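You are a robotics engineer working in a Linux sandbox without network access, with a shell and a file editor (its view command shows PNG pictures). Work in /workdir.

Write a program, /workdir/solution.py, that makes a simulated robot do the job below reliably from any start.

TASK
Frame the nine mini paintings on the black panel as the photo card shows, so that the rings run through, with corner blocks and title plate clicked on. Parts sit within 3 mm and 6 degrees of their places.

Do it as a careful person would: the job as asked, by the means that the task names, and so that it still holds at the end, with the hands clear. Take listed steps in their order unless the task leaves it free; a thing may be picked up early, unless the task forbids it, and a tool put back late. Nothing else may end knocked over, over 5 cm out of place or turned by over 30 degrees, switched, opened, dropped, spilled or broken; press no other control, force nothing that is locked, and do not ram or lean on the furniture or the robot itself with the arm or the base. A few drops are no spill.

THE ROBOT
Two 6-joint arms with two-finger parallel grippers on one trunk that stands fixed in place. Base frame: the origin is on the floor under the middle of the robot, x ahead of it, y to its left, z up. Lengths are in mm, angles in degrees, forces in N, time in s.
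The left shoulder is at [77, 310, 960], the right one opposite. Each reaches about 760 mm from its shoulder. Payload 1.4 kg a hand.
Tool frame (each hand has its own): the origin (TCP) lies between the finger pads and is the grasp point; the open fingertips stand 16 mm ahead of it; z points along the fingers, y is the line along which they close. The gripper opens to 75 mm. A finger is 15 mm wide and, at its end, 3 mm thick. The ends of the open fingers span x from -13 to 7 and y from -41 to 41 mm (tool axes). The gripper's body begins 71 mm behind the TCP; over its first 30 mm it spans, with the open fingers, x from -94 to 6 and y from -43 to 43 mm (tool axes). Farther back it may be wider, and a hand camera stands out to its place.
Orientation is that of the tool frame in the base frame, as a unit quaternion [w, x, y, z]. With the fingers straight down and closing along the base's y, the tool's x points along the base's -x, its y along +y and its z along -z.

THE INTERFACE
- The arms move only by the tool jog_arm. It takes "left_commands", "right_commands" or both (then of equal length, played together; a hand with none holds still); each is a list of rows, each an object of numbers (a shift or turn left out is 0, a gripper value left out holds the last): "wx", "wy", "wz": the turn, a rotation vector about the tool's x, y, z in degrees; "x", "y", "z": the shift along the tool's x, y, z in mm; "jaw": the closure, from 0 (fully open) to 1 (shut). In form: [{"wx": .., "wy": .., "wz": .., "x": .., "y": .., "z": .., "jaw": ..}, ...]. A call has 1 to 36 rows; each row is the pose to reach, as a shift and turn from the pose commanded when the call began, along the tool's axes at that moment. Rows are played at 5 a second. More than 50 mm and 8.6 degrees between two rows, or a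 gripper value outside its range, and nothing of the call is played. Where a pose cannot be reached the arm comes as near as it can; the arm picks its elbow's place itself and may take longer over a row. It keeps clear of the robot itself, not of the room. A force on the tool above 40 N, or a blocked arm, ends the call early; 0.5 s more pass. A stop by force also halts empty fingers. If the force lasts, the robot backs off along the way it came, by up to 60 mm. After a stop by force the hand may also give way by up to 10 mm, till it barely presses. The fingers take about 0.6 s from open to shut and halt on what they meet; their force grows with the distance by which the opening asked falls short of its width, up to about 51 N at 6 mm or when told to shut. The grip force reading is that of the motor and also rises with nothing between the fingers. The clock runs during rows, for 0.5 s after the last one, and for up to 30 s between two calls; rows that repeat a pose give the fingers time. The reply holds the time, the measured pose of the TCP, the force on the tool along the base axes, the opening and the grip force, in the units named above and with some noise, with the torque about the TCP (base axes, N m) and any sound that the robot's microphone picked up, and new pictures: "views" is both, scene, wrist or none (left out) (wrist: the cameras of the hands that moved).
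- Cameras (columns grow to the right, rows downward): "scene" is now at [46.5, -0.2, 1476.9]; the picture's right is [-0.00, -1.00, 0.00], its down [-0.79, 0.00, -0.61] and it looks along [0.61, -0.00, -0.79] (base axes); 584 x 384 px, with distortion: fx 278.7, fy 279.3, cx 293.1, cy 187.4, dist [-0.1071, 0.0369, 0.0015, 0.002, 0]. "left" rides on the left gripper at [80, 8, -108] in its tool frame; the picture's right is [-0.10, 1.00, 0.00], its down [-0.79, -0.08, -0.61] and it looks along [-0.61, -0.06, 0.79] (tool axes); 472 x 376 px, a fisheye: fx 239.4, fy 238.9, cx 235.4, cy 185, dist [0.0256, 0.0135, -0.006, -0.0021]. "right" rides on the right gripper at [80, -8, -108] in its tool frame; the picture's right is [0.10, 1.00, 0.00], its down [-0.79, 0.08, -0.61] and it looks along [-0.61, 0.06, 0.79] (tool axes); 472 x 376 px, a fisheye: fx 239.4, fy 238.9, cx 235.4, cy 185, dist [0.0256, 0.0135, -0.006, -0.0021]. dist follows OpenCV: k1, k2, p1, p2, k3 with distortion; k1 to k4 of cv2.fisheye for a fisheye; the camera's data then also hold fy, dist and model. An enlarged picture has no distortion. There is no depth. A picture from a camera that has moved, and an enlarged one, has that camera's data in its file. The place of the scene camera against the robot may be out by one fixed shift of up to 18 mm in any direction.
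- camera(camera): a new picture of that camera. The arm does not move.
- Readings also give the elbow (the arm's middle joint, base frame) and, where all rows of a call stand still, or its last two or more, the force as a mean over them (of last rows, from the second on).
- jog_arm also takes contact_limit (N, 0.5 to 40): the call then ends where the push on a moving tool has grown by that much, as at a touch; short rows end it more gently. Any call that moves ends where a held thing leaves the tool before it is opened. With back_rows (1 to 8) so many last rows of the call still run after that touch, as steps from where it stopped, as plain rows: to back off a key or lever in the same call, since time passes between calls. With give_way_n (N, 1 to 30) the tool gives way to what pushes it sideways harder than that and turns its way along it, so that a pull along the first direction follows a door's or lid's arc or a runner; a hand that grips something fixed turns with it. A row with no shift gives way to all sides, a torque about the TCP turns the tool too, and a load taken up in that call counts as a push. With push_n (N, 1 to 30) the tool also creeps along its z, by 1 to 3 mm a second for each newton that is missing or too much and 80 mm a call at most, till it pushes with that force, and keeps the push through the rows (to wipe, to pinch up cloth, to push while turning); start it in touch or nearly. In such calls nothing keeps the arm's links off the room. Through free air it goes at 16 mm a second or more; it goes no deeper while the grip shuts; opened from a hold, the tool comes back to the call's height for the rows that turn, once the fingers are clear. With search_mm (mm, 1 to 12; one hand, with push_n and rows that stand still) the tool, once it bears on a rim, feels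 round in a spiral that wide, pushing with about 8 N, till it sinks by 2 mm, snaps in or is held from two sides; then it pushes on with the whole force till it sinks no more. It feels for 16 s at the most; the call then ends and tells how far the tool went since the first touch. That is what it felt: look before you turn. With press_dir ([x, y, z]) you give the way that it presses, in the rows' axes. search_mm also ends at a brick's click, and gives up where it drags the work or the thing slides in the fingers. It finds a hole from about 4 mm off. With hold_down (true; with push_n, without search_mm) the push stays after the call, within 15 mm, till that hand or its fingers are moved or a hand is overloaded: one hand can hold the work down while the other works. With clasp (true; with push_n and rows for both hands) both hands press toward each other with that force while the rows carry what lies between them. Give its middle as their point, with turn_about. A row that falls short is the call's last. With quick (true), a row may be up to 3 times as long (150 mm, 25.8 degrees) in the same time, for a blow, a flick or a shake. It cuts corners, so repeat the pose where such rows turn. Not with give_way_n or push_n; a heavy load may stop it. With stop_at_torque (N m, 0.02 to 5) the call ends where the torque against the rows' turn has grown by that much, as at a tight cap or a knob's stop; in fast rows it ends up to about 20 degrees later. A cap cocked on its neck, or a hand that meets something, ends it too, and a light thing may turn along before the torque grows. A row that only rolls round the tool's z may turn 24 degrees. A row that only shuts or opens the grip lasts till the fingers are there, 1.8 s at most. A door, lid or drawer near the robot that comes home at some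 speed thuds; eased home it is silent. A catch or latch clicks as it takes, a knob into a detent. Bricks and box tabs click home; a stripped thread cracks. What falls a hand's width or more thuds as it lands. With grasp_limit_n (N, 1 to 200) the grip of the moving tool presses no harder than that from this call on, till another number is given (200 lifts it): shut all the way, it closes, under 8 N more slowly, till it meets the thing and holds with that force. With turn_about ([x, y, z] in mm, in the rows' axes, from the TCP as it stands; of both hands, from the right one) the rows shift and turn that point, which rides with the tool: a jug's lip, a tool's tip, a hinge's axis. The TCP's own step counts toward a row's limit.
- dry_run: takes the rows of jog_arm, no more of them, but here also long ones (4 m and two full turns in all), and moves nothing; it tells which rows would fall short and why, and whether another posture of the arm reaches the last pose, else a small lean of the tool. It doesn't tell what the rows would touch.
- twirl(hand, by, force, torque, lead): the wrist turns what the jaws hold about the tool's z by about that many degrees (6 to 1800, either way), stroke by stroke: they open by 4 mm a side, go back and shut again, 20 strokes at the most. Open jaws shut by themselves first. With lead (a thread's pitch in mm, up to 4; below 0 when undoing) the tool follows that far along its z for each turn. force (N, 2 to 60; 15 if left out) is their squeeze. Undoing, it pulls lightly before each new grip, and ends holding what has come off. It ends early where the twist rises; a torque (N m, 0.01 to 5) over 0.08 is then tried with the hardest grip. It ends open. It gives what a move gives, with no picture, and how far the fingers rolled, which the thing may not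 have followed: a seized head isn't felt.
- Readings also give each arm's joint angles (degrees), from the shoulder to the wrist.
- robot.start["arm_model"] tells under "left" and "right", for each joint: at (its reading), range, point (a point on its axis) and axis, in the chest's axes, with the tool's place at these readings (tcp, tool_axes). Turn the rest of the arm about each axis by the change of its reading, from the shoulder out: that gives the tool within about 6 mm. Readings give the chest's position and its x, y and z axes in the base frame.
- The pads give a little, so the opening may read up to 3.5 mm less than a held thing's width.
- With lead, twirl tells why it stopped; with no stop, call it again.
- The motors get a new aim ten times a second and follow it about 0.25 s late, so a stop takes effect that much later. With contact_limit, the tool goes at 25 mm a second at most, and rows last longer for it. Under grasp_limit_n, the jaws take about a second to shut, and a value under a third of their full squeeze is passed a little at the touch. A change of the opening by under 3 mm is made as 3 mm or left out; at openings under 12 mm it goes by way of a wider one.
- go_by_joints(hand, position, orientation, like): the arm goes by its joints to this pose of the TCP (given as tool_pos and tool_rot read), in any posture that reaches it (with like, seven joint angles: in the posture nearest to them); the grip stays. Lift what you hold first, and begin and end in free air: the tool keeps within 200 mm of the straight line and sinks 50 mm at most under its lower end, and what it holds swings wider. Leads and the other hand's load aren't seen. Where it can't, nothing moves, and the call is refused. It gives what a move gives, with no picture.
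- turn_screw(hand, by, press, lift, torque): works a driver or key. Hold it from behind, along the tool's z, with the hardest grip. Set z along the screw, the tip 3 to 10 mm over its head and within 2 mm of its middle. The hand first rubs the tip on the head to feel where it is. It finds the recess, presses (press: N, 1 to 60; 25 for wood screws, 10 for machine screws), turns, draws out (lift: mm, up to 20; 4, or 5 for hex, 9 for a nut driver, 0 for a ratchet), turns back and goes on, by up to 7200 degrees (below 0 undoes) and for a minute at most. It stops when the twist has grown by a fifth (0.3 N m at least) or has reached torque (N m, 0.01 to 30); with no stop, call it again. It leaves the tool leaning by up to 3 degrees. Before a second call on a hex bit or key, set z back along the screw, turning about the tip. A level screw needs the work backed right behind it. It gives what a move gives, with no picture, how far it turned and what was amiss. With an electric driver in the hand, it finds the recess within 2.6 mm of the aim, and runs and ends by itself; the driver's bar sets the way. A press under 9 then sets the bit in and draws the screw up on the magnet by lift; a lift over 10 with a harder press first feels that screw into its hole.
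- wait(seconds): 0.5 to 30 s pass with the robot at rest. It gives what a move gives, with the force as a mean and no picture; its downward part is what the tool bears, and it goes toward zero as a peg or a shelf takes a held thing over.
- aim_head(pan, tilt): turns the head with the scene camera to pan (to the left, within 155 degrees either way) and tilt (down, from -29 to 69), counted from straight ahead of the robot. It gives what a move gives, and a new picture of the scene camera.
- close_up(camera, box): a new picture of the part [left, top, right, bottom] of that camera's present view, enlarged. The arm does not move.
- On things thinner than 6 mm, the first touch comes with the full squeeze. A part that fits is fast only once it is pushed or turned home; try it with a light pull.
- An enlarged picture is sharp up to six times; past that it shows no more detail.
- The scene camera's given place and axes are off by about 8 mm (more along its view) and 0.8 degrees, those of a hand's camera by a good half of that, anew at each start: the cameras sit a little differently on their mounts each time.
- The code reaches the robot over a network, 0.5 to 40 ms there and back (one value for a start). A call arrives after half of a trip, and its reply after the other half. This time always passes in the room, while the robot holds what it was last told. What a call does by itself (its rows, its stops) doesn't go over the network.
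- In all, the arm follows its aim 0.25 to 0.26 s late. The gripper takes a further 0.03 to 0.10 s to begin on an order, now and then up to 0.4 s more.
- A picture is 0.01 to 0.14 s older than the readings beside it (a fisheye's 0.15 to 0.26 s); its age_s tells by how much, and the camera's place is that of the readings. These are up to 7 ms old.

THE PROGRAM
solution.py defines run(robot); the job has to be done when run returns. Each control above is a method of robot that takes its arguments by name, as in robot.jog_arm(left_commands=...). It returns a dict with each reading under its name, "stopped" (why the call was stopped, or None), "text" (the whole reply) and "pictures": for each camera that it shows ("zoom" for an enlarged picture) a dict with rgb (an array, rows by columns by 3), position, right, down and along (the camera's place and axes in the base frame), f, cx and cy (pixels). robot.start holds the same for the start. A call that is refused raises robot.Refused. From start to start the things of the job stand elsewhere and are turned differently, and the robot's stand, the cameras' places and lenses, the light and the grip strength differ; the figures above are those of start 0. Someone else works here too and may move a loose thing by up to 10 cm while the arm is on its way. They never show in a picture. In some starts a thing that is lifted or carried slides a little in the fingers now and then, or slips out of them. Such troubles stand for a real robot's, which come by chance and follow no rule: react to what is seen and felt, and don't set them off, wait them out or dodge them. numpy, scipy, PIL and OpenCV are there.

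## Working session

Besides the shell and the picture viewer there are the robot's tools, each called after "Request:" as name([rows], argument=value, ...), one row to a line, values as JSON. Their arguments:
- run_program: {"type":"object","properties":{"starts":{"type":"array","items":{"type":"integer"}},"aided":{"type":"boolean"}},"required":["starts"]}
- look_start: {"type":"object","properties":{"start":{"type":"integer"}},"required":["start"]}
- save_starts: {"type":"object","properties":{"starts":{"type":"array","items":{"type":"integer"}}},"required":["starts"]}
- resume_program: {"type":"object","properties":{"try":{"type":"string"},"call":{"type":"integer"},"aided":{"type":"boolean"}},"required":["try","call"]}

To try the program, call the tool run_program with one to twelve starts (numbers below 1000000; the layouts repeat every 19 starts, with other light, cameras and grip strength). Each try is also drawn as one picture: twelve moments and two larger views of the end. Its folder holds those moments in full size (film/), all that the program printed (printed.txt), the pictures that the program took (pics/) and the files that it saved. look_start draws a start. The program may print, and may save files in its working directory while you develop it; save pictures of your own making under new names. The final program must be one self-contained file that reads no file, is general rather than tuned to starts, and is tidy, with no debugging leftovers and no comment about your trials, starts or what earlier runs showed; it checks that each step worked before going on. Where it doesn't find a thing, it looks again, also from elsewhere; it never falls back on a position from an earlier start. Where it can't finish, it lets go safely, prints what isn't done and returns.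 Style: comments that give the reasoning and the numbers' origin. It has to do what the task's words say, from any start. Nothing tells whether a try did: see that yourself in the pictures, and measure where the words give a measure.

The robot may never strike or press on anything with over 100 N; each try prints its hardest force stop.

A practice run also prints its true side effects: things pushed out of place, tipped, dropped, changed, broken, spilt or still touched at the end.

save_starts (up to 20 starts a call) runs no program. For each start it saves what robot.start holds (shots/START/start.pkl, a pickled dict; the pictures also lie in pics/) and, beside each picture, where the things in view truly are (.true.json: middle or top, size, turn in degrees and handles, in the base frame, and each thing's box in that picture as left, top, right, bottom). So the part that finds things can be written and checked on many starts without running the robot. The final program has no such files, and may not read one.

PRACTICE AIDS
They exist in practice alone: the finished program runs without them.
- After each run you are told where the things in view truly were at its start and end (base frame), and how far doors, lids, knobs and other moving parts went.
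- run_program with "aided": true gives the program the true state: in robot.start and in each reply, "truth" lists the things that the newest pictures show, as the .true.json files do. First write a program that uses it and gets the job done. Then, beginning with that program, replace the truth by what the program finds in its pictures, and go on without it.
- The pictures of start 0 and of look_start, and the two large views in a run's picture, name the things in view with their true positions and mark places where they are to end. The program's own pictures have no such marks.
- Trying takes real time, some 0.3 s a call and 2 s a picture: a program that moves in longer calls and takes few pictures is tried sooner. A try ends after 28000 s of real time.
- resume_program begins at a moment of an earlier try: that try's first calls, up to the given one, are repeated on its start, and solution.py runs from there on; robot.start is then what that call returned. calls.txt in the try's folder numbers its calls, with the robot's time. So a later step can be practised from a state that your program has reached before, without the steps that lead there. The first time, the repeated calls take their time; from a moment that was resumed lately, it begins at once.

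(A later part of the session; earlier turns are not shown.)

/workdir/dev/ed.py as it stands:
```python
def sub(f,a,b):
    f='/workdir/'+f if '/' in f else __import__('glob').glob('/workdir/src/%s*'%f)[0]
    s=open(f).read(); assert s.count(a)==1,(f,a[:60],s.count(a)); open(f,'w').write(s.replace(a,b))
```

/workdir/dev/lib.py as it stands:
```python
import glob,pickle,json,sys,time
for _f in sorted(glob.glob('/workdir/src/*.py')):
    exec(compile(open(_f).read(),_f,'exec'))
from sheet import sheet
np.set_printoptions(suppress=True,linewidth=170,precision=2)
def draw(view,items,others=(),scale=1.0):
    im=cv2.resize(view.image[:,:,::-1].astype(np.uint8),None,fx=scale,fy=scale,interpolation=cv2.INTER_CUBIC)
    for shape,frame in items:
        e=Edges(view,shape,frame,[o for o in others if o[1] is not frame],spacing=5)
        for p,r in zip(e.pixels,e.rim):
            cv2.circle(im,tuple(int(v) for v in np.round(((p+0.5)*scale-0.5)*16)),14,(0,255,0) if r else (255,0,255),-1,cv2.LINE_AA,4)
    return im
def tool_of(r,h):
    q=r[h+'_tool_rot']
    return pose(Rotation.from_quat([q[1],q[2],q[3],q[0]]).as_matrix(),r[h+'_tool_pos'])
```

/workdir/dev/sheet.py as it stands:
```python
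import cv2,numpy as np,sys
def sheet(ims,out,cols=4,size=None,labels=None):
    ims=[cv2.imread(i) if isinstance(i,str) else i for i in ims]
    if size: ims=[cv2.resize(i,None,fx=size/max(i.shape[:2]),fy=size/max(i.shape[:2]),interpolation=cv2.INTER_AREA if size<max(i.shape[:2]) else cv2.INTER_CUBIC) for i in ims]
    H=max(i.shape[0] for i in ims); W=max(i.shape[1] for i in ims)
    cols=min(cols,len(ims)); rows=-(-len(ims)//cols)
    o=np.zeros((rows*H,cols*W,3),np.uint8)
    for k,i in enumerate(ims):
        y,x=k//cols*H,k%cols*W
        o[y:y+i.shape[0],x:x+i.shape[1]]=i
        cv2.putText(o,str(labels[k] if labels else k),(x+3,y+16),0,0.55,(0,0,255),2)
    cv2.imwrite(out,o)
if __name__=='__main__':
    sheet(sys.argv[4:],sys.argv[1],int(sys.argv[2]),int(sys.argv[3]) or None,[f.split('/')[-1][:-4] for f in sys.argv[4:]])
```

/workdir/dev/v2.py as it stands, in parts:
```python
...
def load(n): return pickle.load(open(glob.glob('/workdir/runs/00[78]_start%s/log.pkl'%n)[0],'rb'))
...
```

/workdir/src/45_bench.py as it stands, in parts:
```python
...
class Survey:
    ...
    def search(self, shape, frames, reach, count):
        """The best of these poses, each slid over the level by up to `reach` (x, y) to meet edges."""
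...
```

View /workdir/view/a.jpg

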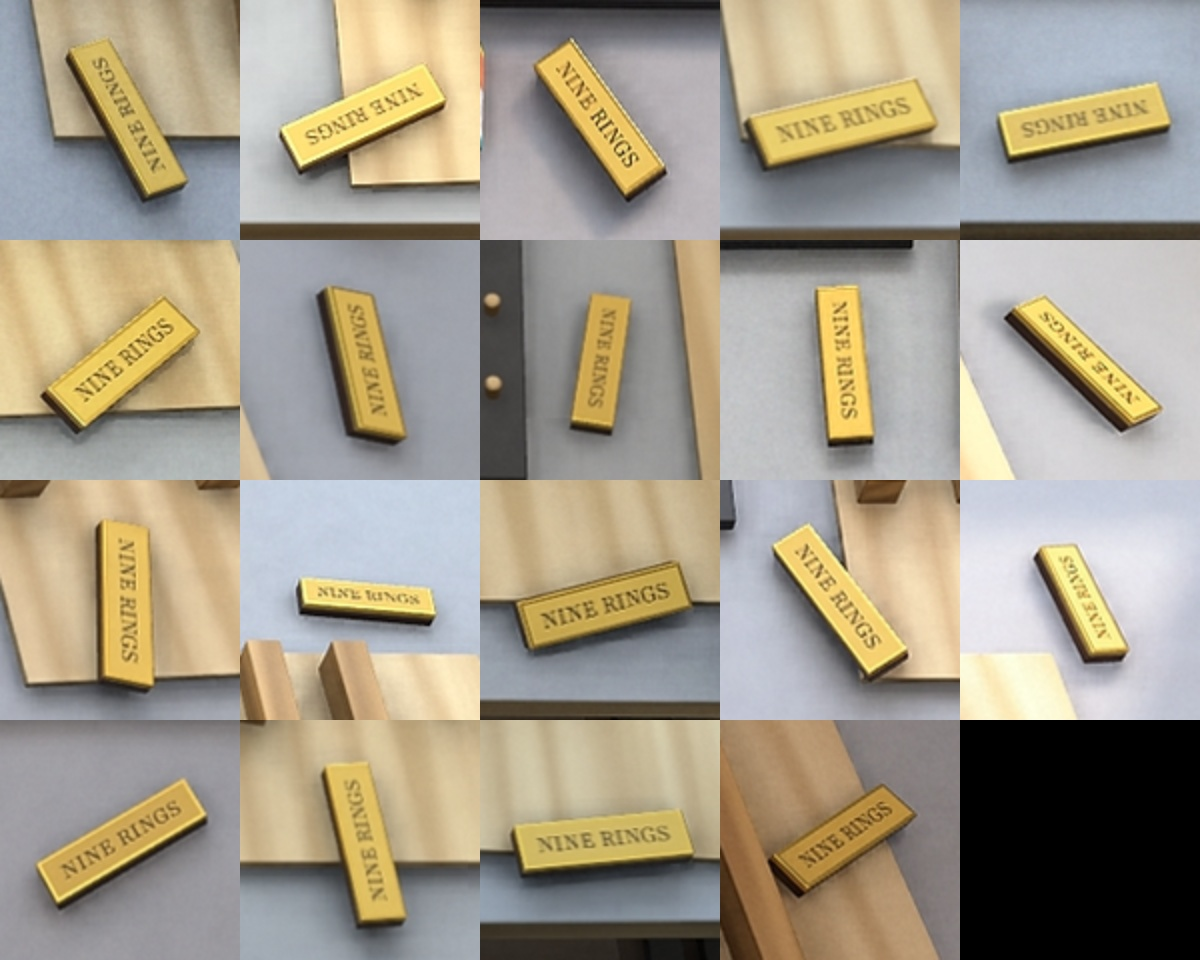

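```bash
cd /workdir/dev; cat ed.py; python3 - <<'E'
import glob,re
for f in sorted(glob.glob('../runs/01[3-6]*/trace.txt')):
    L=[re.sub(' +',' ',l) for l in open(f)]
    st=[i for i,l in enumerate(L) if ' STEP ' in l]+[len(L)]
    for a,b in zip(st,st[1:]):
        if 'seat None' in L[a]: continue
        lows=[i for i in range(a,b) if 'lower short' in L[i]]
        seats=[i for i in range(a,b) if ' seat [' in L[i]]
        if len(lows)>2 or any('search' in L[i] or 'felt' in L[i] for i in range(a,b)):
            print(f.split('/')[2],L[a].strip()[:110])
            for i in range(lows[0]+1,b):
                if any(w in L[i] for w in(' seat [','lower','SITS','TROUBLE','PRESS')) or ('!' in L[i] and 'touch' not in L[i] and 'force on the tool' not in L[i]): print('     ',L[i].strip()[:120])
E
```

```text
def sub(f,a,b):
    f='/workdir/'+f if '/' in f else __import__('glob').glob('/workdir/src/%s*'%f)[0]
    s=open(f).read(); assert s.count(a)==1,(f,a[:60],s.count(a)); open(f,'w').write(s.replace(a,b))
013_start38 211 251 STEP corner block [ 504.8 -611.9 762.8] right cost 1.9 lean 20 seat 3 [ 111. -111. 0.] real 316
      225 270 seat [ 3.4 4.1 46.7 0.5 -0. -0.2] zmax 46.7
      228 273 seat [ 5.4 5.1 14.4 0.4 -0.2 -0.1] zmax 14.5
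      231 275 seat [ 0.5 2.1 13.8 0.1 0.2 -0.1] zmax 13.9
      234 277 seat [ 1. 1.1 13.9 0.1 0.2 -0.1] zmax 13.9
      236 280 lower short 2.6 F [-1. -0.5 8.9]
      238 281 seat [ 0.1 0.4 10. 0. 0.1 0.1] zmax 10.0
      241 299 seat [-0.2 1.3 10.4 -1.5 -0.8 0.2] zmax 10.8
      245 301 seat [ 1.1 4.6 16. 0.6 0.4 0.2] zmax 16.2
      248 303 seat [-0.6 1.4 15.4 0.3 0.4 0.3] zmax 15.5
      251 306 seat [-0.1 1.6 15. 0.3 0.3 -0. ] zmax 15.1
      254 308 seat [ 0.3 0.6 15. 0. 0.1 -0. ] zmax 15.1
      256 310 lower short 3.4 F [-0.5 -0.4 3.9]
      258 311 seat [ 0.1 0.4 10.2 0. 0.1 -0.2] zmax 10.3
      261 329 seat [-0.4 -0.2 10.4 -1.3 -0.6 0.4] zmax 10.8
      265 332 seat [ 0.6 5.9 15.9 0.4 0.2 0. ] zmax 16.0
      268 334 seat [ 0.4 0.6 16.4 0.1 0.3 -0.2] zmax 16.5
      270 337 lower short 3.3 F [-1.2 0.2 3.9]
      272 338 seat [-0.1 0.1 10.1 0.1 0.3 -0.1] zmax 10.2
      275 357 seat [-0.2 1.8 10.2 -0.9 -0.8 0.7] zmax 10.5
      276 358 TROUBLE the corner block does not go onto its seat
013_start38 284 364 STEP corner block [ 507.6 -612.1 762.9] right cost 2.1 lean 20 seat 3 [ 111. -111. 0.] real 538
      303 383 seat [-0.5 0.8 10.8 0.2 0.1 0.4] zmax 10.9
      306 402 seat [-0.2 0.6 9.6 -0.4 -2.3 -0.6] zmax 10.1
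      310 404 seat [-5.6 2.6 16.1 -0.2 0.6 -0.2] zmax 16.2
      313 406 seat [-2.3 1. 14.9 -0.2 0.6 0.1] zmax 15.1
      316 408 seat [-0.7 1. 14.3 -0.1 0.2 0.2] zmax 14.4
      318 411 lower short 3.8 F [0.3 0.3 5. ]
      320 412 seat [-0.5 0.6 10.6 -0.1 0.2 0.2] zmax 10.7
      323 430 seat [ 0.1 0.6 10.1 -0.6 -1.2 -0.5] zmax 10.4
      327 433 seat [-4.5 3.8 15.6 0.1 0.4 -0.2] zmax 15.6
      330 435 seat [-1.9 0.3 15. 0.3 0.5 -0.1] zmax 15.1
      333 437 seat [-1.9 0.3 14.9 0. 0.3 -0.1] zmax 14.9
      336 439 seat [-1.8 0.4 15. 0. 0.4 -0.1] zmax 15.0
      339 441 seat [-1.3 0.4 14.6 -0.2 0.2 0. ] zmax 14.7
      341 444 lower short 4.0 F [ 0.8 -0.3 3.5]
      343 445 seat [-0.5 0.4 10.6 -0.2 -0. 0.1] zmax 10.7
      346 463 seat [ 0.2 0.8 10.1 1.7 -1.1 0.4] zmax 10.6
      347 464 TROUBLE the corner block does not go onto its seat
013_start38 497 636 STEP painting 5 [623.7 453.9 762.8] left cost 5.5 lean 30 seat 4 [0. 0. 7.5] real 1008
      511 656 seat [-0.5 2.9 28. 0. 0.5 0.1] zmax 28.1
      514 658 seat [-0.8 1.1 12. -0. 0.5 0.1] zmax 12.1
      517 660 seat [-1.6 -0.8 8.9 -0.2 0.4 0. ] zmax 9.0
      520 662 seat [ 1.3 -0.2 11.9 0.1 0. -0.1] zmax 11.9
      523 664 seat [ 0.6 -1. 11.9 0.1 0. -0.1] zmax 11.9
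      525 666 lower short 9.4 F [-2. 1.9 0.2]
      527 668 seat [ 3. 0.6 8.3 0.3 0.1 -0.2] zmax 8.4
      530 686 seat [ 3.7 1.9 7.9 0.9 -0.1 0.5] zmax 8.2
      534 689 seat [ 2.4 -5.1 8.6 -1.2 -0.1 0.1] zmax 9.0
      537 690 seat [ 0. -5.6 8.6 -1.1 -0. -0.7] zmax 8.9
      540 692 seat [-1.4 -3.6 10.1 -1. 0.4 -0.2] zmax 10.5
      543 694 seat [-0.3 -0.8 11.5 -0.4 -0. -0.2] zmax 11.6
      545 698 lower short 1.8 F [-0.2 -0.1 4.1]
      547 698 seat [-0.1 0.6 1.4 -2. -0.1 -0.1] zmax 2.0
      551 702 SITS painting 5 True s0.94 n57/3 0.94[ 0.6 0.2 -0.1 -0. -0.3 -0.2] 0.64[ 0.7 -0.2 1.5 -0.3 -3.1 -1.3] 0.26[ 0.6 
013_start38 585 740 STEP corner block [ 358.3 -367. 775.5] right cost 5.0 lean -40 seat 0 [111. 111. 0.] real 1187
      608 766 seat [-4.8 6.8 46.8 0.7 0.1 0.1] zmax 46.9
      611 768 seat [-4. 4.1 14.9 0.5 0.1 0.2] zmax 15.0
      614 770 seat [-0.6 0.8 13.2 0. -0.1 -0.2] zmax 13.2
      615 772 lower short 3.2 F [-1.7 -1.2 2.8]
      617 773 seat [-1.1 0.7 10.4 -0.5 -0. -0.3] zmax 10.5
      620 791 seat [-0.1 -2. 8.3 -4.9 1.4 0.3] zmax 9.4
      624 794 seat [ 0.2 5.2 10.4 2.2 -1. 1.8] zmax 11.0
      627 796 seat [-0. 4.3 11. 1.1 -0.2 0.1] zmax 11.2
      630 798 seat [-1.5 2.8 13.4 0.6 0.1 -0.1] zmax 13.6
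      633 800 seat [-0.4 2.7 13.4 0.6 -0.2 -0.1] zmax 13.5
      636 802 seat [-0.7 1.3 14.3 0.1 0. -0.1] zmax 14.3
      637 804 lower short 3.0 F [ 1.8 -1.6 2.5]
      639 805 seat [-1.6 0.4 10.4 -0.5 0.2 -0.2] zmax 10.5
      642 823 seat [ 0.4 0.4 9.5 -6.4 -0.1 0.9] zmax 10.6
      646 826 seat [-0.8 3. 11.1 1. -0.8 0.4] zmax 11.4
      649 828 seat [-1.7 5.5 11.3 1.6 0.4 -0.2] zmax 11.6
      652 830 seat [-2.4 6.8 11.4 1.6 0.4 -0.2] zmax 11.7
      655 832 seat [-2.5 6.5 11.3 1.1 0.4 -0.3] zmax 11.6
      658 834 seat [-1. 2.9 12.8 0.6 -0. -0.3] zmax 12.9
      659 835 lower short 3.4 F [-0.2 -2.2 3.8]
      661 836 seat [-1.9 1.2 10.4 -0. 0.3 -0.3] zmax 10.5
      664 854 seat [-0.9 -1. 9.7 -5.1 -2.2 -0. ] zmax 10.9
      665 855 TROUBLE the corner block does not go onto its seat
013_start38 673 861 STEP corner block [ 359.5 -370.2 775.6] right cost 4.6 lean -40 seat 2 [-111. -111. 0.] real 1512
      689 881 seat [ 0.5 -1.8 10.6 -1. 0.1 -0.2] zmax 10.8
      692 899 seat [ 1.7 1.5 11.5 -5.4 4.9 -4.9] zmax 13.3
      696 902 seat [10.9 4.7 11.9 0.9 -1.8 0.1] zmax 12.3
      699 904 seat [10.6 5.1 11.9 1.1 -1.5 1. ] zmax 12.4
      702 905 seat [ 6.1 3.8 11.9 0.8 -1.2 0.7] zmax 12.2
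      705 907 seat [ 6. 3.3 12.6 0.8 -1. 0.5] zmax 12.9
      708 909 seat [ 6.1 3. 13.3 0.3 -1.3 0.8] zmax 13.6
      710 912 lower short 4.7 F [-3.6 3.2 6.5]
      712 913 seat [ 6.4 -0.3 11.8 -0.4 -1.4 0.4] zmax 12.1
      715 931 seat [ 6.9 0. 10.6 -4.4 -2.2 -2.3] zmax 11.8
      719 934 seat [ 6.2 10.8 11. 1.4 0.8 0.2] zmax 11.4
      722 936 seat [ 6.4 8.3 10.6 1.7 -0.7 1.2] zmax 11.0
      725 938 seat [ 6.4 7.1 10.9 2.1 -0.8 0.8] zmax 11.4
      728 940 seat [-0.5 -0.7 13.7 0.2 1. -1.7] zmax 13.9
      731 942 seat [-0.5 -0.6 13.9 -0.5 0.2 -0.7] zmax 14.0
      732 943 lower short 5.3 F [0.2 3.7 3.5]
      734 944 seat [-0.4 -1.8 12.2 -1.1 0.1 -0.4] zmax 12.4
      737 962 seat [-1. -5.2 11.9 -5.3 1.5 -0.9] zmax 13.1
      738 963 TROUBLE the corner block does not go onto its seat
      740 969 ! ['heard: thud, thud', 'stopped in row 23 (right hand): the held thing left the tool; the commanded pose is now
      740 969 TROUBLE stopped in row 23 (right hand): the held thing left the tool; the commanded pose is now the measured one
      741 969 ! ['heard: thud']
013_start40 95 116 STEP rail [ 311.8 -123.8 775.4] left cost 1.5 lean 5 seat 1 [-111. 0. 0.] real 139
      109 132 seat [ 2. -0.2 44.9 -0.1 0.6 0.2] zmax 45.5
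      112 134 seat [ 0.3 0.3 15.6 -0.2 -0. 0.1] zmax 15.6
      114 137 lower short 1.8 F [ 0.3 -0.3 0. ]
      116 138 seat [ 0.1 0. 0.4 -0.1 -0.2 -0. ] zmax 0.6
      120 142 SITS rail True s0.84 n111/3 0.84[ 0.1 0.1 -1.6 -0.1 0.5 -0.1] 0.84[ 0.1 0.1 -1.6 -0.1 0.5 -0.1] 0.84[ 0.1 0.1 -1
      133 154 lower short 1.6 F [0.1 0. 0.9]
013_start40 293 333 STEP corner block [ 443.3 -450.4 766.4] right cost 0.7 lean -10 seat 2 [-111. -111. 0.] real 438
      308 357 seat [-2.2 -5.3 40.1 -0.4 -1.2 -0.2] zmax 40.4
      311 360 seat [-5.5 -4.1 19.1 -0. -0.1 -0.1] zmax 19.1
      314 362 seat [-0.1 -8.2 7.7 -4.6 -0.2 0.4] zmax 8.6
      317 364 seat [ 0. -5.2 16.2 -1.3 0.1 0.3] zmax 16.5
      320 366 seat [ 0.2 -4.9 17. -1. 0.1 0.3] zmax 17.2
      323 367 seat [-0.3 -4. 18.2 -0.8 0.2 0.4] zmax 18.4
      325 370 lower short 8.8 F [0.2 2.2 0.6]
      327 371 seat [-0.1 -5.8 18.8 -5.8 0.1 0.2] zmax 19.9
      330 390 seat [ 0.4 -6.2 18. -5.8 -0.6 -0.9] zmax 19.1
      332 391 ! ["right hand out of reach, approached as far as the arm can: row 1 (row 1: the arm would meet the robot's body
      334 392 seat [-1.2 -6. 19.2 -6.2 0. -1.3] zmax 20.3
      335 393 ! ["right hand out of reach, approached as far as the arm can: row 1 (row 1: the arm would meet the robot's body
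      337 394 seat [-1.2 -6. 19.1 -5.9 0.3 -1.1] zmax 20.2
      338 395 ! ["right hand out of reach, approached as far as the arm can: row 1 (row 1: the arm would meet the robot's body
      340 396 seat [-1.1 -6.1 19.1 -6. 0.3 -1.1] zmax 20.2
      341 397 ! ["right hand out of reach, approached as far as the arm can: row 1 (row 1: the arm would meet the robot's body
      343 398 seat [-1.1 -6.1 19.1 -6. 0.3 -1.1] zmax 20.2
      344 399 ! ["right hand out of reach, approached as far as the arm can: row 1 (row 1: the arm would meet the robot's body
      346 400 seat [-1.1 -6. 19.1 -6.1 0.3 -1.1] zmax 20.2
      347 401 ! ["right hand out of reach, approached as far as the arm can: row 2 (row 2: the arm would meet the robot's body
      347 401 lower short 12.6 F [-1.3 0.9 1. ]
      349 402 seat [-1.1 -6. 19.1 -6.1 0.3 -1.2] zmax 20.2
      352 420 seat [-1.1 -6.1 18.9 -5.6 0.8 -0.8] zmax 20.0
      354 422 ! ["right hand out of reach, approached as far as the arm can: row 1 (row 1: the arm would meet the robot's body
      356 423 seat [ 1.4 -5.9 19.2 -5.7 0.3 -0.2] zmax 20.3
      357 424 ! ["right hand out of reach, approached as far as the arm can: row 1 (row 1: the arm would meet the robot's body
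      359 425 seat [ 1.3 -5.9 19.1 -5.6 0.2 -0.2] zmax 20.1
      360 426 ! ["right hand out of reach, approached as far as the arm can: row 1 (row 1: the arm would meet the robot's body
      362 427 seat [ 1.3 -5.9 19.1 -5.5 0.2 -0.2] zmax 20.1
      363 428 ! ["right hand out of reach, approached as far as the arm can: row 1 (row 1: the arm would meet the robot's body
      365 429 seat [ 1.3 -5.9 19.1 -5.4 0.1 -0.2] zmax 20.1
      366 430 ! ["right hand out of reach, approached as far as the arm can: row 1 (row 1: the arm would meet the robot's body
      368 430 seat [ 1.3 -5.9 19.1 -5.4 0.1 -0.2] zmax 20.1
      369 432 ! ["right hand out of reach, approached as far as the arm can: row 2 (row 2: the arm would meet the robot's body
      369 432 lower short 12.1 F [-0.3 1.4 -0.1]
      371 432 seat [ 1.4 -5.9 18.8 -5.1 0.2 -0.1] zmax 19.7
      372 445 ! ["right hand out of reach, approached as far as the arm can: row 1, 2 (row 1: the arm would meet the robot's b
      374 446 seat [ 1.4 -5.9 18.9 -5.1 0.2 -0.1] zmax 19.8
      375 447 TROUBLE the corner block does not go onto its seat
013_start40 384 457 STEP corner block [ 442.6 -452.8 766.6] right cost 2.7 lean -10 seat 2 [-111. -111. 0.] real 726
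      406 481 seat [-1.3 -2.4 38.5 0.7 -0.6 0.1] zmax 38.7
      407 494 ! ["right hand out of reach, approached as far as the arm can: row 1, 2 (row 1: the arm would meet the robot's b
      409 495 seat [-1.4 -2.5 38.5 0.7 -0.6 0.1] zmax 38.7
      411 496 ! ["right hand out of reach, approached as far as the arm can: row 2 (row 2: the arm would meet the robot's body
      413 498 seat [-1.4 -2.7 39. 0.8 -0.7 0.2] zmax 39.2
      414 499 ! ["right hand out of reach, approached as far as the arm can: row 2 (row 2: the arm would meet the robot's body
      416 500 seat [-2. -2.5 38.6 0.8 -0.6 0.2] zmax 38.9
      417 501 ! ["right hand out of reach, approached as far as the arm can: row 1 (row 1: the arm would meet the robot's body
      419 502 seat [-2. -2.5 38.8 0.7 -0.6 0.2] zmax 39.0
      420 502 ! ["right hand out of reach, approached as far as the arm can: row 1 (row 1: the arm would meet the robot's body
      422 504 seat [-2.1 -2.5 38.8 0.7 -0.6 0.2] zmax 39.0
      423 504 ! ["right hand out of reach, approached as far as the arm can: row 1 (row 1: the arm would meet the robot's body
      425 506 seat [-2.1 -2.5 38.8 0.7 -0.6 0.2] zmax 39.0
      426 507 ! ["right hand out of reach, approached as far as the arm can: row 2 (row 2: the arm would meet the robot's body
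      426 507 lower short 32.3 F [ 0.2 -1.7 0.1]
      428 508 seat [-2.1 -2.4 38.8 0.7 -0.6 0.2] zmax 39.0
      429 520 ! ["right hand out of reach, approached as far as the arm can: row 1, 2 (row 1: the arm would meet the robot's b
      431 522 seat [-2.2 -2.3 38.5 0.8 -0.6 0.2] zmax 38.7
      433 523 ! ["right hand out of reach, approached as far as the arm can: row 2 (row 2: the arm would meet the robot's body
      435 524 seat [-3.3 -3.9 34.8 0.1 -0.3 0.2] zmax 34.9
      436 525 ! ["right hand out of reach, approached as far as the arm can: row 1 (row 1: the arm would meet the robot's body
      438 526 seat [-2.7 -3.4 35. 0.1 -0.3 0.2] zmax 35.1
      439 527 ! ["right hand out of reach, approached as far as the arm can: row 1 (row 1: the arm would meet the robot's body
      441 528 seat [-2.7 -3.3 35. 0.1 -0.3 0.2] zmax 35.1
      442 529 ! ["right hand out of reach, approached as far as the arm can: row 1 (row 1: the arm would meet the robot's body
      444 530 seat [-2.6 -3.3 35. 0.1 -0.3 0.2] zmax 35.0
      445 531 ! ["right hand out of reach, approached as far as the arm can: row 1 (row 1: the arm would meet the robot's body
      447 532 seat [-2.6 -3.2 35.1 0.2 -0.3 0.2] zmax 35.1
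      448 533 ! ["right hand out of reach, approached as far as the arm can: row 2 (row 2: the arm would meet the robot's body
      448 533 lower short 28.6 F [ 0.2 1.1 -0.1]
      450 534 seat [-2.6 -3.1 35.1 0.2 -0.3 0.2] zmax 35.2
      451 547 ! ["right hand out of reach, approached as far as the arm can: row 1, 2 (row 1: the arm would meet the robot's b
      453 548 seat [-2.9 -2.7 35.3 0.2 -0.2 0.2] zmax 35.4
      454 549 TROUBLE the corner block does not go onto its seat
016_start39 278 326 STEP painting 8 [329.2 167.4 763.2] left cost 1.2 lean 0 seat 7 [ 0. -64. 7.5] real 434
      292 346 seat [ 1.6 0.5 38.8 -0.3 -1.1 -0.4] zmax 39.2
      295 349 seat [-2.3 0.6 13.1 0. -0.1 0.1] zmax 13.2
      298 351 seat [-0. 0.4 11.5 0. -0.1 0.1] zmax 11.6
      299 352 lower short 1.8 F [ 1.7 -0.9 5.6]
      301 353 seat [-0.2 -0.1 1.7 0.1 0. 0.1] zmax 1.7
      305 357 SITS painting 8 True s0.92 n109/3 0.92[ 0. -0.1 1.3 -0.7 -0.2 0.4] 0.92[ 0. -0.1 1.3 -0.7 -0.2 0.4] 0.30[-1.3 0.
      312 366 lower short -0.4 F [-1.8 0.5 0.1]
016_start47 36 43 STEP rail [ 525.8 -456.6 745.3] right cost 1.4 lean 0 seat 2 [ -0. -111. 0.] real 57
      50 60 seat [-0.8 -1.1 28.8 0.4 1. 0.3] zmax 29.8
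      53 62 seat [-0.1 0.8 14.6 0.1 0.4 0. ] zmax 15.1
      55 64 lower short 10.5 F [ 1.6 -0.1 2. ]
      57 66 seat [-0.1 0.7 9.7 0.1 -0.4 -0.2] zmax 10.1
      60 84 seat [ 0.7 -1.3 8.9 -0.3 -0.5 0.8] zmax 9.4
      64 86 seat [-0.7 0.5 12.9 0.1 -0.2 0.1] zmax 13.1
      65 88 lower short 1.9 F [-0.2 -0.5 -0.3]
      67 89 seat [-2.1 -0.4 0.9 0. -0.1 -0.1] zmax 1.0
      71 92 SITS rail True s0.96 n104/3 0.96[ 0.1 -0.2 0.1 -0.2 0.2 0.2] 0.96[ 0.1 -0.2 0.1 -0.2 0.2 0.2] 0.96[ 0.1 -0.2 0.1 -
016_start47 187 223 STEP painting 7 [ 354.9 -179.4 736.2] right cost 1.3 lean 5 seat 6 [-64. -64. 7.5] real 328
      201 243 seat [ 0.1 0.2 35.8 0.1 0.7 0. ] zmax 36.0
      204 245 seat [ 1.2 0.7 13.5 0.2 0.3 -0. ] zmax 13.7
      207 248 seat [ 0.5 1. 11.9 0.2 0. 0. ] zmax 12.0
      210 249 seat [-0.3 0.6 11.9 0.2 0. 0. ] zmax 12.0
      211 251 lower short 1.8 F [0.3 0.4 5.3]
      213 252 seat [ 0.1 -0.7 1.4 0. -0. 0. ] zmax 1.4
      217 256 SITS painting 7 True s0.95 n106/3 0.95[-0.3 -0.3 1.7 0.9 -0.6 -0.3] 0.95[-0.3 -0.3 1.7 0.9 -0.5 -0.3] 0.46[-0.4 
      224 268 lower short 0.0 F [ 0.4 -0.3 2.4]
016_start47 723 894 STEP rail [ 435. -510. 745.3] right cost 1.4 lean 0 seat 1 [-111. 0. 0.] real 1215
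      737 911 seat [-1.9 1.1 43.7 0.4 0.2 0.3] zmax 43.9
      740 913 seat [-0.1 1.4 14.6 -0. 0.2 -0.1] zmax 14.8
      743 915 seat [-0.1 1.4 14.6 -0. 0.2 -0.1] zmax 14.7
      746 917 seat [-1.7 0.4 14.7 -0. -0.2 -0.2] zmax 14.9
      749 919 seat [ 0.8 0.3 12.9 0.1 -0.4 -0.1] zmax 13.4
      752 923 lower short 10.1 F [-0.6 -0.1 0.4]
      754 924 seat [ 0.4 -0.1 8.6 -0.2 0.2 0.2] zmax 8.8
      757 942 seat [ 0.4 -2.1 8.4 0.5 -0. 0.4] zmax 8.4
      761 944 seat [-1. -1.8 13.8 -0.1 0.3 0.4] zmax 14.1
      764 947 seat [-0.7 0.1 15.6 -0.1 0.2 -0.1] zmax 15.8
      766 950 lower short 9.9 F [-0.6 -0.6 -0.6]
      768 951 seat [-0.6 0.2 8.8 -0.2 -0.2 -0.1] zmax 9.0
      771 971 seat [-2.3 -0.4 -3.3 -0.8 -0.3 -0. ] zmax -3.0
      775 975 SITS rail True s0.88 n103/3 0.88[-0.2 0. -1.4 0.2 0.5 -0.1] 0.88[-0.1 0. -1.4 0.2 0.5 -0.1] 0.82[-0.8 0.3 14.2 -
016_start47 899 1133 STEP corner block [435. 50. 745.3] right cost 2.9 lean 20 seat 1 [-111. 111. 0.] real 1604
      914 1155 seat [ 2.6 -0.6 46.8 -0.3 -1.2 -0.6] zmax 47.1
      917 1157 seat [ 4. 3.2 18.6 -0.2 -0.1 -0. ] zmax 18.6
      920 1159 seat [-1.5 0.5 13.7 -0.2 0.2 -0.1] zmax 13.8
      923 1161 seat [-0.4 0.4 14.9 -0.2 -0. -0. ] zmax 14.9
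      926 1166 lower short 7.7 F [-1.2 -1.2 -0.3]
      928 1167 seat [ 1.3 0.8 12.3 -0. 1.6 0.1] zmax 12.6
      931 1185 seat [ 1.7 0.9 12.3 0.3 1.6 -0.1] zmax 12.6
      935 1188 seat [ 1.2 -0.5 12.8 0. -0.3 -0.3] zmax 12.9
      938 1190 seat [-0.3 -0.5 13. 0. -0. -0.3] zmax 13.0
      939 1191 lower short 9.3 F [-1.5 -1.6 -0.8]
      941 1192 seat [ 0.2 -0.3 13.9 0. -0. -0.2] zmax 13.9
      944 1211 seat [ 0.7 -0.2 12.5 -0.6 -0.1 0.6] zmax 12.6
      948 1214 seat [-0.3 1.7 14.1 -0.1 0.1 -0.4] zmax 14.1
      951 1216 seat [-1.7 1.1 12.4 -0.1 0.2 -0.4] zmax 12.5
      954 1218 seat [-0.7 1.6 14.4 0. 0.1 -0.4] zmax 14.4
      957 1220 seat [-0.9 0.8 14.2 0.4 0.1 -0.1] zmax 14.2
      960 1222 seat [-0.9 0.8 14.3 0.4 0.1 -0.1] zmax 14.4
      962 1224 lower short 8.5 F [-1.7 -0.2 1.1]
      964 1225 seat [ 0. 0.3 12.9 0.2 0. 0. ] zmax 12.9
      967 1244 seat [ 0.8 0.5 12.5 -0.5 0.2 0.2] zmax 12.6
      968 1245 TROUBLE the corner block does not go onto its seat
      974 1256 lower short 4.5 F [-0.4 0.6 -0.2]
016_start50 177 190 STEP corner block [ 549.2 -459.4 741.8] right cost 5.2 lean 25 seat 2 [-111. -111. 0.] real 275
      191 210 seat [ 0.6 2.7 44.4 -0.3 0.6 -0.4] zmax 44.5
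      194 213 seat [ 3.4 3.3 11.5 0. 0.2 -0.1] zmax 11.5
      197 215 seat [ 2.5 -0. 17.3 -0.3 -0. -0. ] zmax 17.4
      200 216 seat [-0.3 -0.4 14.5 0. 0. -0.1] zmax 14.5
      202 219 lower short 6.8 F [-0.8 -1. 0. ]
      204 220 seat [ 0.2 -0.5 10.6 0.4 -0.2 -0.1] zmax 10.7
      207 238 seat [ 0.6 -0.3 10.7 1.2 -0.8 -0.1] zmax 11.1
      211 241 seat [-0.8 -0.6 11.6 -0.1 -0.2 0.1] zmax 11.6
      213 244 lower short 6.9 F [1.1 0.4 1.4]
      215 245 seat [-0.3 -0.3 10.6 -0. -0.5 -0. ] zmax 10.7
      218 263 seat [ 0.3 -0.3 10.5 0.7 -0.2 -0.9] zmax 10.6
      222 266 seat [-0.7 -0.5 11. 0.2 0.1 0. ] zmax 11.1
      224 268 lower short 6.7 F [-1.5 -0.7 0.5]
      226 270 seat [-0.4 -0.3 10.7 0.3 -0.1 -0.1] zmax 10.7
      229 288 seat [ 0.3 -0.2 10.8 1.2 -1. 0.6] zmax 11.2
      230 289 TROUBLE the corner block does not go onto its seat
      236 299 lower short 3.5 F [-0.1 -0.7 1.4]
016_start50 245 305 STEP corner block [ 434.6 -369.6 750.8] right cost 5.1 lean 30 seat 2 [-111. -111. 0.] real 488
      259 324 seat [ 2.3 2.6 42.3 -1. 0.7 -0. ] zmax 42.6
      262 326 seat [ 2. 4.2 15. 0.1 0.2 0.1] zmax 15.1
      265 328 seat [ 0.4 -0.1 15.2 -0.1 0. -0.1] zmax 15.2
      266 330 lower short 2.0 F [-0.3 -0.4 0.1]
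      268 331 seat [ 0.1 -0.3 5.8 -0.1 0.1 -0.1] zmax 5.8
      272 334 SITS corner block True s0.57 n92/3 0.57[ 0.1 -0. 1.3 -0. 0.1 -0.3] 0.31[ 0.5 0.1 6.6 2.2 2.3 -1.5] 0.25[ 0. 0. 1
      277 340 ! ['heard: snap']
      278 341 PRESS corner block True
      286 355 lower short 2.2 F [-0.1 -0.2 1.6]
      308 376 home ti0:0.65/0.2/0.5 co2:0.73/0.3/0.7 co3:0.78/0.3/0.7 ra1:0.82/3.0/0.1!! ra3:0.57/1.2/1.1 ra2:0.91/0.2/0.0
      311 382 SITS rail True s0.97 n63/3 0.97[-0. 0.1 0.4 0.2 0. 0.1] 0.97[-0. 0.1 0.4 0.2 0. 0.1] 0.84[ 0.9 0.2 2.3 -0.4 3.7 
```

```bash
cd /workdir/dev; cat > s1.py <<'E'
import glob,re,sys,collections
import numpy as np
Z=collections.defaultdict(list); P=collections.defaultdict(list); S=collections.defaultdict(list)
for f in sorted(sum([glob.glob('../runs/%s*/trace.txt'%a) for a in sys.argv[1:]],[])):
    L=[re.sub(' +',' ',l) for l in open(f)]
    st=[i for i,l in enumerate(L) if ' STEP ' in l]+[len(L)]
    for l in L:
        m=re.search(r'SITS (\w+).* (True|False|None) s(\S+)',l)
        if m: S[m[1]].append(m[3]+('' if m[2]=='True' else '!'))
    for a,b in zip(st,st[1:]):
        k=L[a].split('STEP ')[1][:4]
        lows=[i for i in range(a,b) if 'lower short' in L[i]]
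        sh=[i for i in range(a,b) if ' shut ' in L[i]]
        if sh and [i for i in lows if i<sh[0]]: P[k].append(float(L[[i for i in lows if i<sh[0]][-1]].split('short ')[1].split()[0]))
        if 'seat None' in L[a]: continue
        for i in lows:
            nx=[j for j in range(i+1,min(i+6,b)) if 'zmax' in L[j]]
            if nx and sh and i>sh[0]: Z[k].append(float(L[nx[0]].split('zmax')[1]))
for k in Z: print(k,'z',' '.join('%.1f'%v for v in sorted(Z[k])))
for k in P: print(k,'pick',' '.join('%.1f'%v for v in sorted(P[k])))
for k in S: print(k,'sits',' '.join(sorted(S[k])[:25]))
E
python3 s1.py 014 015 016; cat a3.py; python3 a3.py 016_start50 right 177 190
```

```text
titl z 0.3 0.4 0.9 1.2
rail z -0.1 -0.1 0.2 0.2 0.3 0.3 0.4 0.7 0.9 0.9 1.0 1.1 1.1 1.2 2.0 8.8 9.0 10.1
corn z 4.0 4.8 5.4 5.5 5.7 5.8 5.8 5.9 5.9 5.9 6.0 6.1 6.2 6.4 6.5 6.8 10.5 10.7 10.7 10.7 12.6 12.9 13.9
pain z 0.4 0.7 0.7 0.7 0.8 0.9 0.9 1.0 1.0 1.1 1.1 1.2 1.2 1.3 1.3 1.3 1.4 1.4 1.4 1.5 1.5 1.5 1.5 1.6 1.6 1.7 1.8 1.8 1.9 2.0 2.1 2.2 2.4 2.4 3.6 7.8
titl pick -1.7 -0.5 0.4 1.5 2.7
rail pick -2.5 -1.7 -1.3 -0.9 -0.5 -0.4 -0.4 -0.4 -0.4 -0.3 0.0 0.1 0.2 0.3 0.3 0.7 1.0 1.2 1.7 2.0 2.0
corn pick -3.7 -3.0 -1.6 -1.0 -0.5 -0.4 -0.4 -0.3 -0.1 -0.1 0.0 0.1 0.1 0.1 0.2 0.3 0.3 0.4 0.6 0.7 0.9 1.0 1.4 1.5 1.8 1.9 2.1 2.3
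pain pick -2.5 -1.9 -1.7 -1.4 -0.6 -0.6 -0.6 -0.5 -0.5 -0.4 -0.4 -0.4 -0.4 -0.4 -0.3 -0.3 -0.2 -0.1 0.0 -0.0 0.1 0.1 0.1 0.2 0.3 0.3 0.4 0.4 0.5 0.5 0.6 0.7 0.7 0.8 0.8 0.9 0.9 1.0 1.3 1.4 1.7 1.7 2.1 2.6 2.6 3.0
title sits 0.22! 0.36 0.74 0.76 0.78 0.78
rail sits 0.75 0.76 0.78 0.79 0.81 0.81 0.83 0.88 0.88 0.89 0.89 0.90 0.92 0.94 0.95 0.95 0.96 0.97 0.98 0.98
corner sits 0.06! 0.57 0.58 0.59 0.60 0.61 0.69 0.70 0.71 0.71 0.71 0.72 0.76 0.79 0.79 0.82 0.85
painting sits 0.79 0.80 0.83 0.83 0.83 0.84 0.86 0.87 0.87 0.89 0.90 0.90 0.90 0.91 0.92 0.92 0.92 0.93 0.93 0.93 0.94 0.94 0.95 0.95 0.95
from lib import *
L=pickle.load(open('../runs/%s/log.pkl'%sys.argv[1],'rb'))['log']; h=sys.argv[2]
for i in range(int(sys.argv[3]),int(sys.argv[4])+1):
    e=L[i-1]; r=e['reply']
    if e['name']=='jog_arm' and h+'_commands' in e['args']:
        T=tool_of(r,h); print(i,len(e['args'][h+'_commands']),{k:v for k,v in e['args'].items() if 'commands' not in k and k!='press_dir'},T[:3,3],'F',r[h+'_wrist_force'],'M',r[h+'_moment'],r[h+'_grip_width'],'stop' if r['stopped'] else '',r.get('heard') or '')
178 19 {} [ 530.3 -456.6  814.6] F [0.0, -0.5, 0.5] M [0.02, 0.06, -0.02] 57.5  
181 1 {} [ 532.2 -456.3  793.9] F [0.7, 0.1, 0.9] M [0.04, 0.02, -0.02] 57.5  
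184 5 {'contact_limit': 8} [ 532.1 -454.6  772.8] F [-0.1, -1.1, 1.2] M [-0.01, -0.01, 0.0] 57.5  
185 3 {'grasp_limit_n': 30} [ 532.4 -454.8  772.3] F [-0.6, 0.4, -1.0] M [-0.04, -0.05, 0.01] 33.4  
186 3 {} [ 533.1 -455.5  788.8] F [-0.3, 0.1, -0.8] M [-0.02, -0.01, 0.03] 33.4  
189 26 {} [398.8 134.2 831.6] F [0.9, -0.4, 0.7] M [0.0, 0.01, 0.0] 33.4  
```

```bash
cd /workdir/dev; cat > s2.py <<'E'
from lib import *
import glob,collections
from scipy.spatial.transform import Rotation as R
R_=collections.defaultdict(list)
for f in sorted(sum([glob.glob('../runs/%s*/log.pkl'%a) for a in sys.argv[1:]],[])):
    L=pickle.load(open(f,'rb'))['log']
    for h in('left','right'):
        cmd=None; 
        for i,e in enumerate(L):
            r=e['reply']
            if e['name']!='jog_arm' or h+'_commands' not in e['args']: continue
            rows=e['args'][h+'_commands']; T=tool_of(r,h)
            if r['stopped'] or 'push_n' in e['args'] or 'reach' in r['text']:
                cmd=None
                if r['stopped'] and 'now the measured' in r['text']: cmd=T
                continue
            if cmd is None: continue
            w=rows[-1]; D=np.eye(4); D[:3,:3]=R.from_rotvec(np.radians([w['wx'],w['wy'],w['wz']])).as_matrix(); D[:3,3]=w['x'],w['y'],w['z']
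            new=cmd@D; d=new[:3,3]-cmd[:3,3]; cmd=new
E
python3 - <<'E'
import sys; sys.path.insert(0,'/workdir/dev')
from lib import *
import glob,collections
from scipy.spatial.transform import Rotation as R
B=collections.defaultdict(list)
for f in sorted(sum([glob.glob('../runs/%s*/log.pkl'%a) for a in ('013','015','016')],[])):
    L=pickle.load(open(f,'rb'))['log']
    for h in('left','right'):
        prev=None; pk=None
        for i,e in enumerate(L):
            r=e['reply']
            if e['name']!='jog_arm' or h+'_commands' not in e['args']: continue
            rows=e['args'][h+'_commands']; T=tool_of(r,h)
            if i+1<len(L) and L[i+1]['name']=='wait': T=tool_of(L[i+1]['reply'],h)
            w=rows[-1]
            if prev is not None:
                d=prev[:3,:3]@[w['x'],w['y'],w['z']]; got=T[:3,3]-prev[:3,3]; n=len(rows)
                k=('travel' if n>9 else 'still' if np.linalg.norm(d)<.01 else ('dn' if d[2]<-6 else 'up' if d[2]>6 else 'small')+('1' if n==1 else 'c' if 'contact_limit' in e['args'] else 'n'))
                if not(r['stopped'] or 'push_n' in e['args'] or 'reach' in r['text']) and abs(r[h+'_wrist_force'][2])<3:
                    B[pk,k].append(np.r_[got-d,d[2]])
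                else: k='x'
                pk=k
            prev=T
for k,v in sorted(B.items(),key=str):
    v=np.array(v)
    if len(v)>5 and k[1] not in('travel','still'): print(k,len(v),'dz %.0f'%v[:,3].mean(),'ez %.2f sd %.2f'%(v[:,2].mean(),v[:,2].std()),'exy rms %.2f'%np.sqrt((v[:,:2]**2).sum(1).mean()))
E
```

```text
('dn1', 'dnc') 123 dz -19 ez 0.22 sd 1.19 exy rms 1.15
('dn1', 'small1') 28 dz -0 ez -0.51 sd 1.16 exy rms 1.18
('dnn', 'dnc') 18 dz -15 ez 0.76 sd 0.77 exy rms 0.81
('dnn', 'small1') 77 dz -1 ez -0.67 sd 1.12 exy rms 1.00
('small1', 'dnc') 67 dz -15 ez 1.42 sd 1.21 exy rms 0.93
('small1', 'small1') 116 dz 1 ez -0.29 sd 1.19 exy rms 1.82
('small1', 'smalln') 6 dz 1 ez -0.93 sd 1.01 exy rms 14.92
('smalln', 'dn1') 26 dz -10 ez 0.30 sd 0.66 exy rms 1.06
('smalln', 'small1') 8 dz -0 ez 0.29 sd 0.43 exy rms 3.49
('smalln', 'smalln') 50 dz -1 ez 1.28 sd 0.60 exy rms 4.34
('still', 'upn') 287 dz 21 ez -1.96 sd 1.29 exy rms 1.29
('travel', 'dn1') 149 dz -15 ez -0.24 sd 0.95 exy rms 1.07
('travel', 'dnc') 7 dz -17 ez 1.20 sd 1.04 exy rms 1.72
('travel', 'dnn') 128 dz -30 ez 0.14 sd 1.09 exy rms 1.90
('up1', 'small1') 16 dz 1 ez -0.77 sd 1.45 exy rms 1.97
('upn', 'dn1') 6 dz -11 ez 0.61 sd 1.88 exy rms 1.35
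('upn', 'smalln') 25 dz 2 ez 1.33 sd 0.74 exy rms 1.22
('upn', 'upn') 9 dz 31 ez 1.60 sd 0.97 exy rms 1.05
('x', 'up1') 37 dz 11 ez -6.33 sd 3.81 exy rms 1.70
('x', 'upn') 13 dz 24 ez -4.45 sd 2.94 exy rms 3.64
```

```bash
cd /workdir; grep -n "CORNER_DROP" src/*.py; grep -n "def share" -A4 src/45_bench.py
```

```text
src/50_plan.py:9:CORNER_DROP = 4.0       # a corner block is let go this high, as the fingertips come down on the rails
src/50_plan.py:268:            grasps, lift = GRASPS[kind], shift(z=CORNER_DROP if kind is CORNER else 0)
src/60_hands.py:325:            self.lower(aim(CORNER_DROP if kind is CORNER else -1))
84:    def share(self, kind, frame):
85-        """The mean evidence within a part's outline."""
86-        covered = self.view.outline(kind.shape, frame)
87-        return float(self.evidence[kind][covered].mean()) if covered.any() else 0.0
88-
```

```bash
cd /workdir/dev; python3 - <<'E'
from lib import *
C=pickle.load(open('../runs/016_start47/log.pkl','rb'))['cases']
for c in C:
    if c['tag']=='holdrail' and c['call'] in(57,67,754,768,771):
        print(c['call'],'cam in rail',(np.linalg.inv(c['pose'])@c['camera'])[:3,3].round(0),'tcp in rail',np.linalg.inv(c['pose'])[:3,3].round(1),c['support'])
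E
python3 sheet.py ../view/a.jpg 3 500 ../runs/016_start47/ov/{0057,0754,0771}_holdrail.jpg ../runs/016_start47/ov/{0057,0754,0771}_panel.jpg
```

```text
57 cam in rail [108.   7. 137.] tcp in rail [26.3  0.4 27.9] 0.87906344205213
67 cam in rail [108.   7. 137.] tcp in rail [26.3  0.4 27.9] 0.8525771975067665
754 cam in rail [108.   7. 138.] tcp in rail [26.3 -0.1 28.8] 0.753187426100447
768 cam in rail [108.   7. 137.] tcp in rail [26.4  0.1 28. ] 0.8081530931621483
771 cam in rail [108.   7. 137.] tcp in rail [26.4  0.1 28. ] 0.7474251720824018
```

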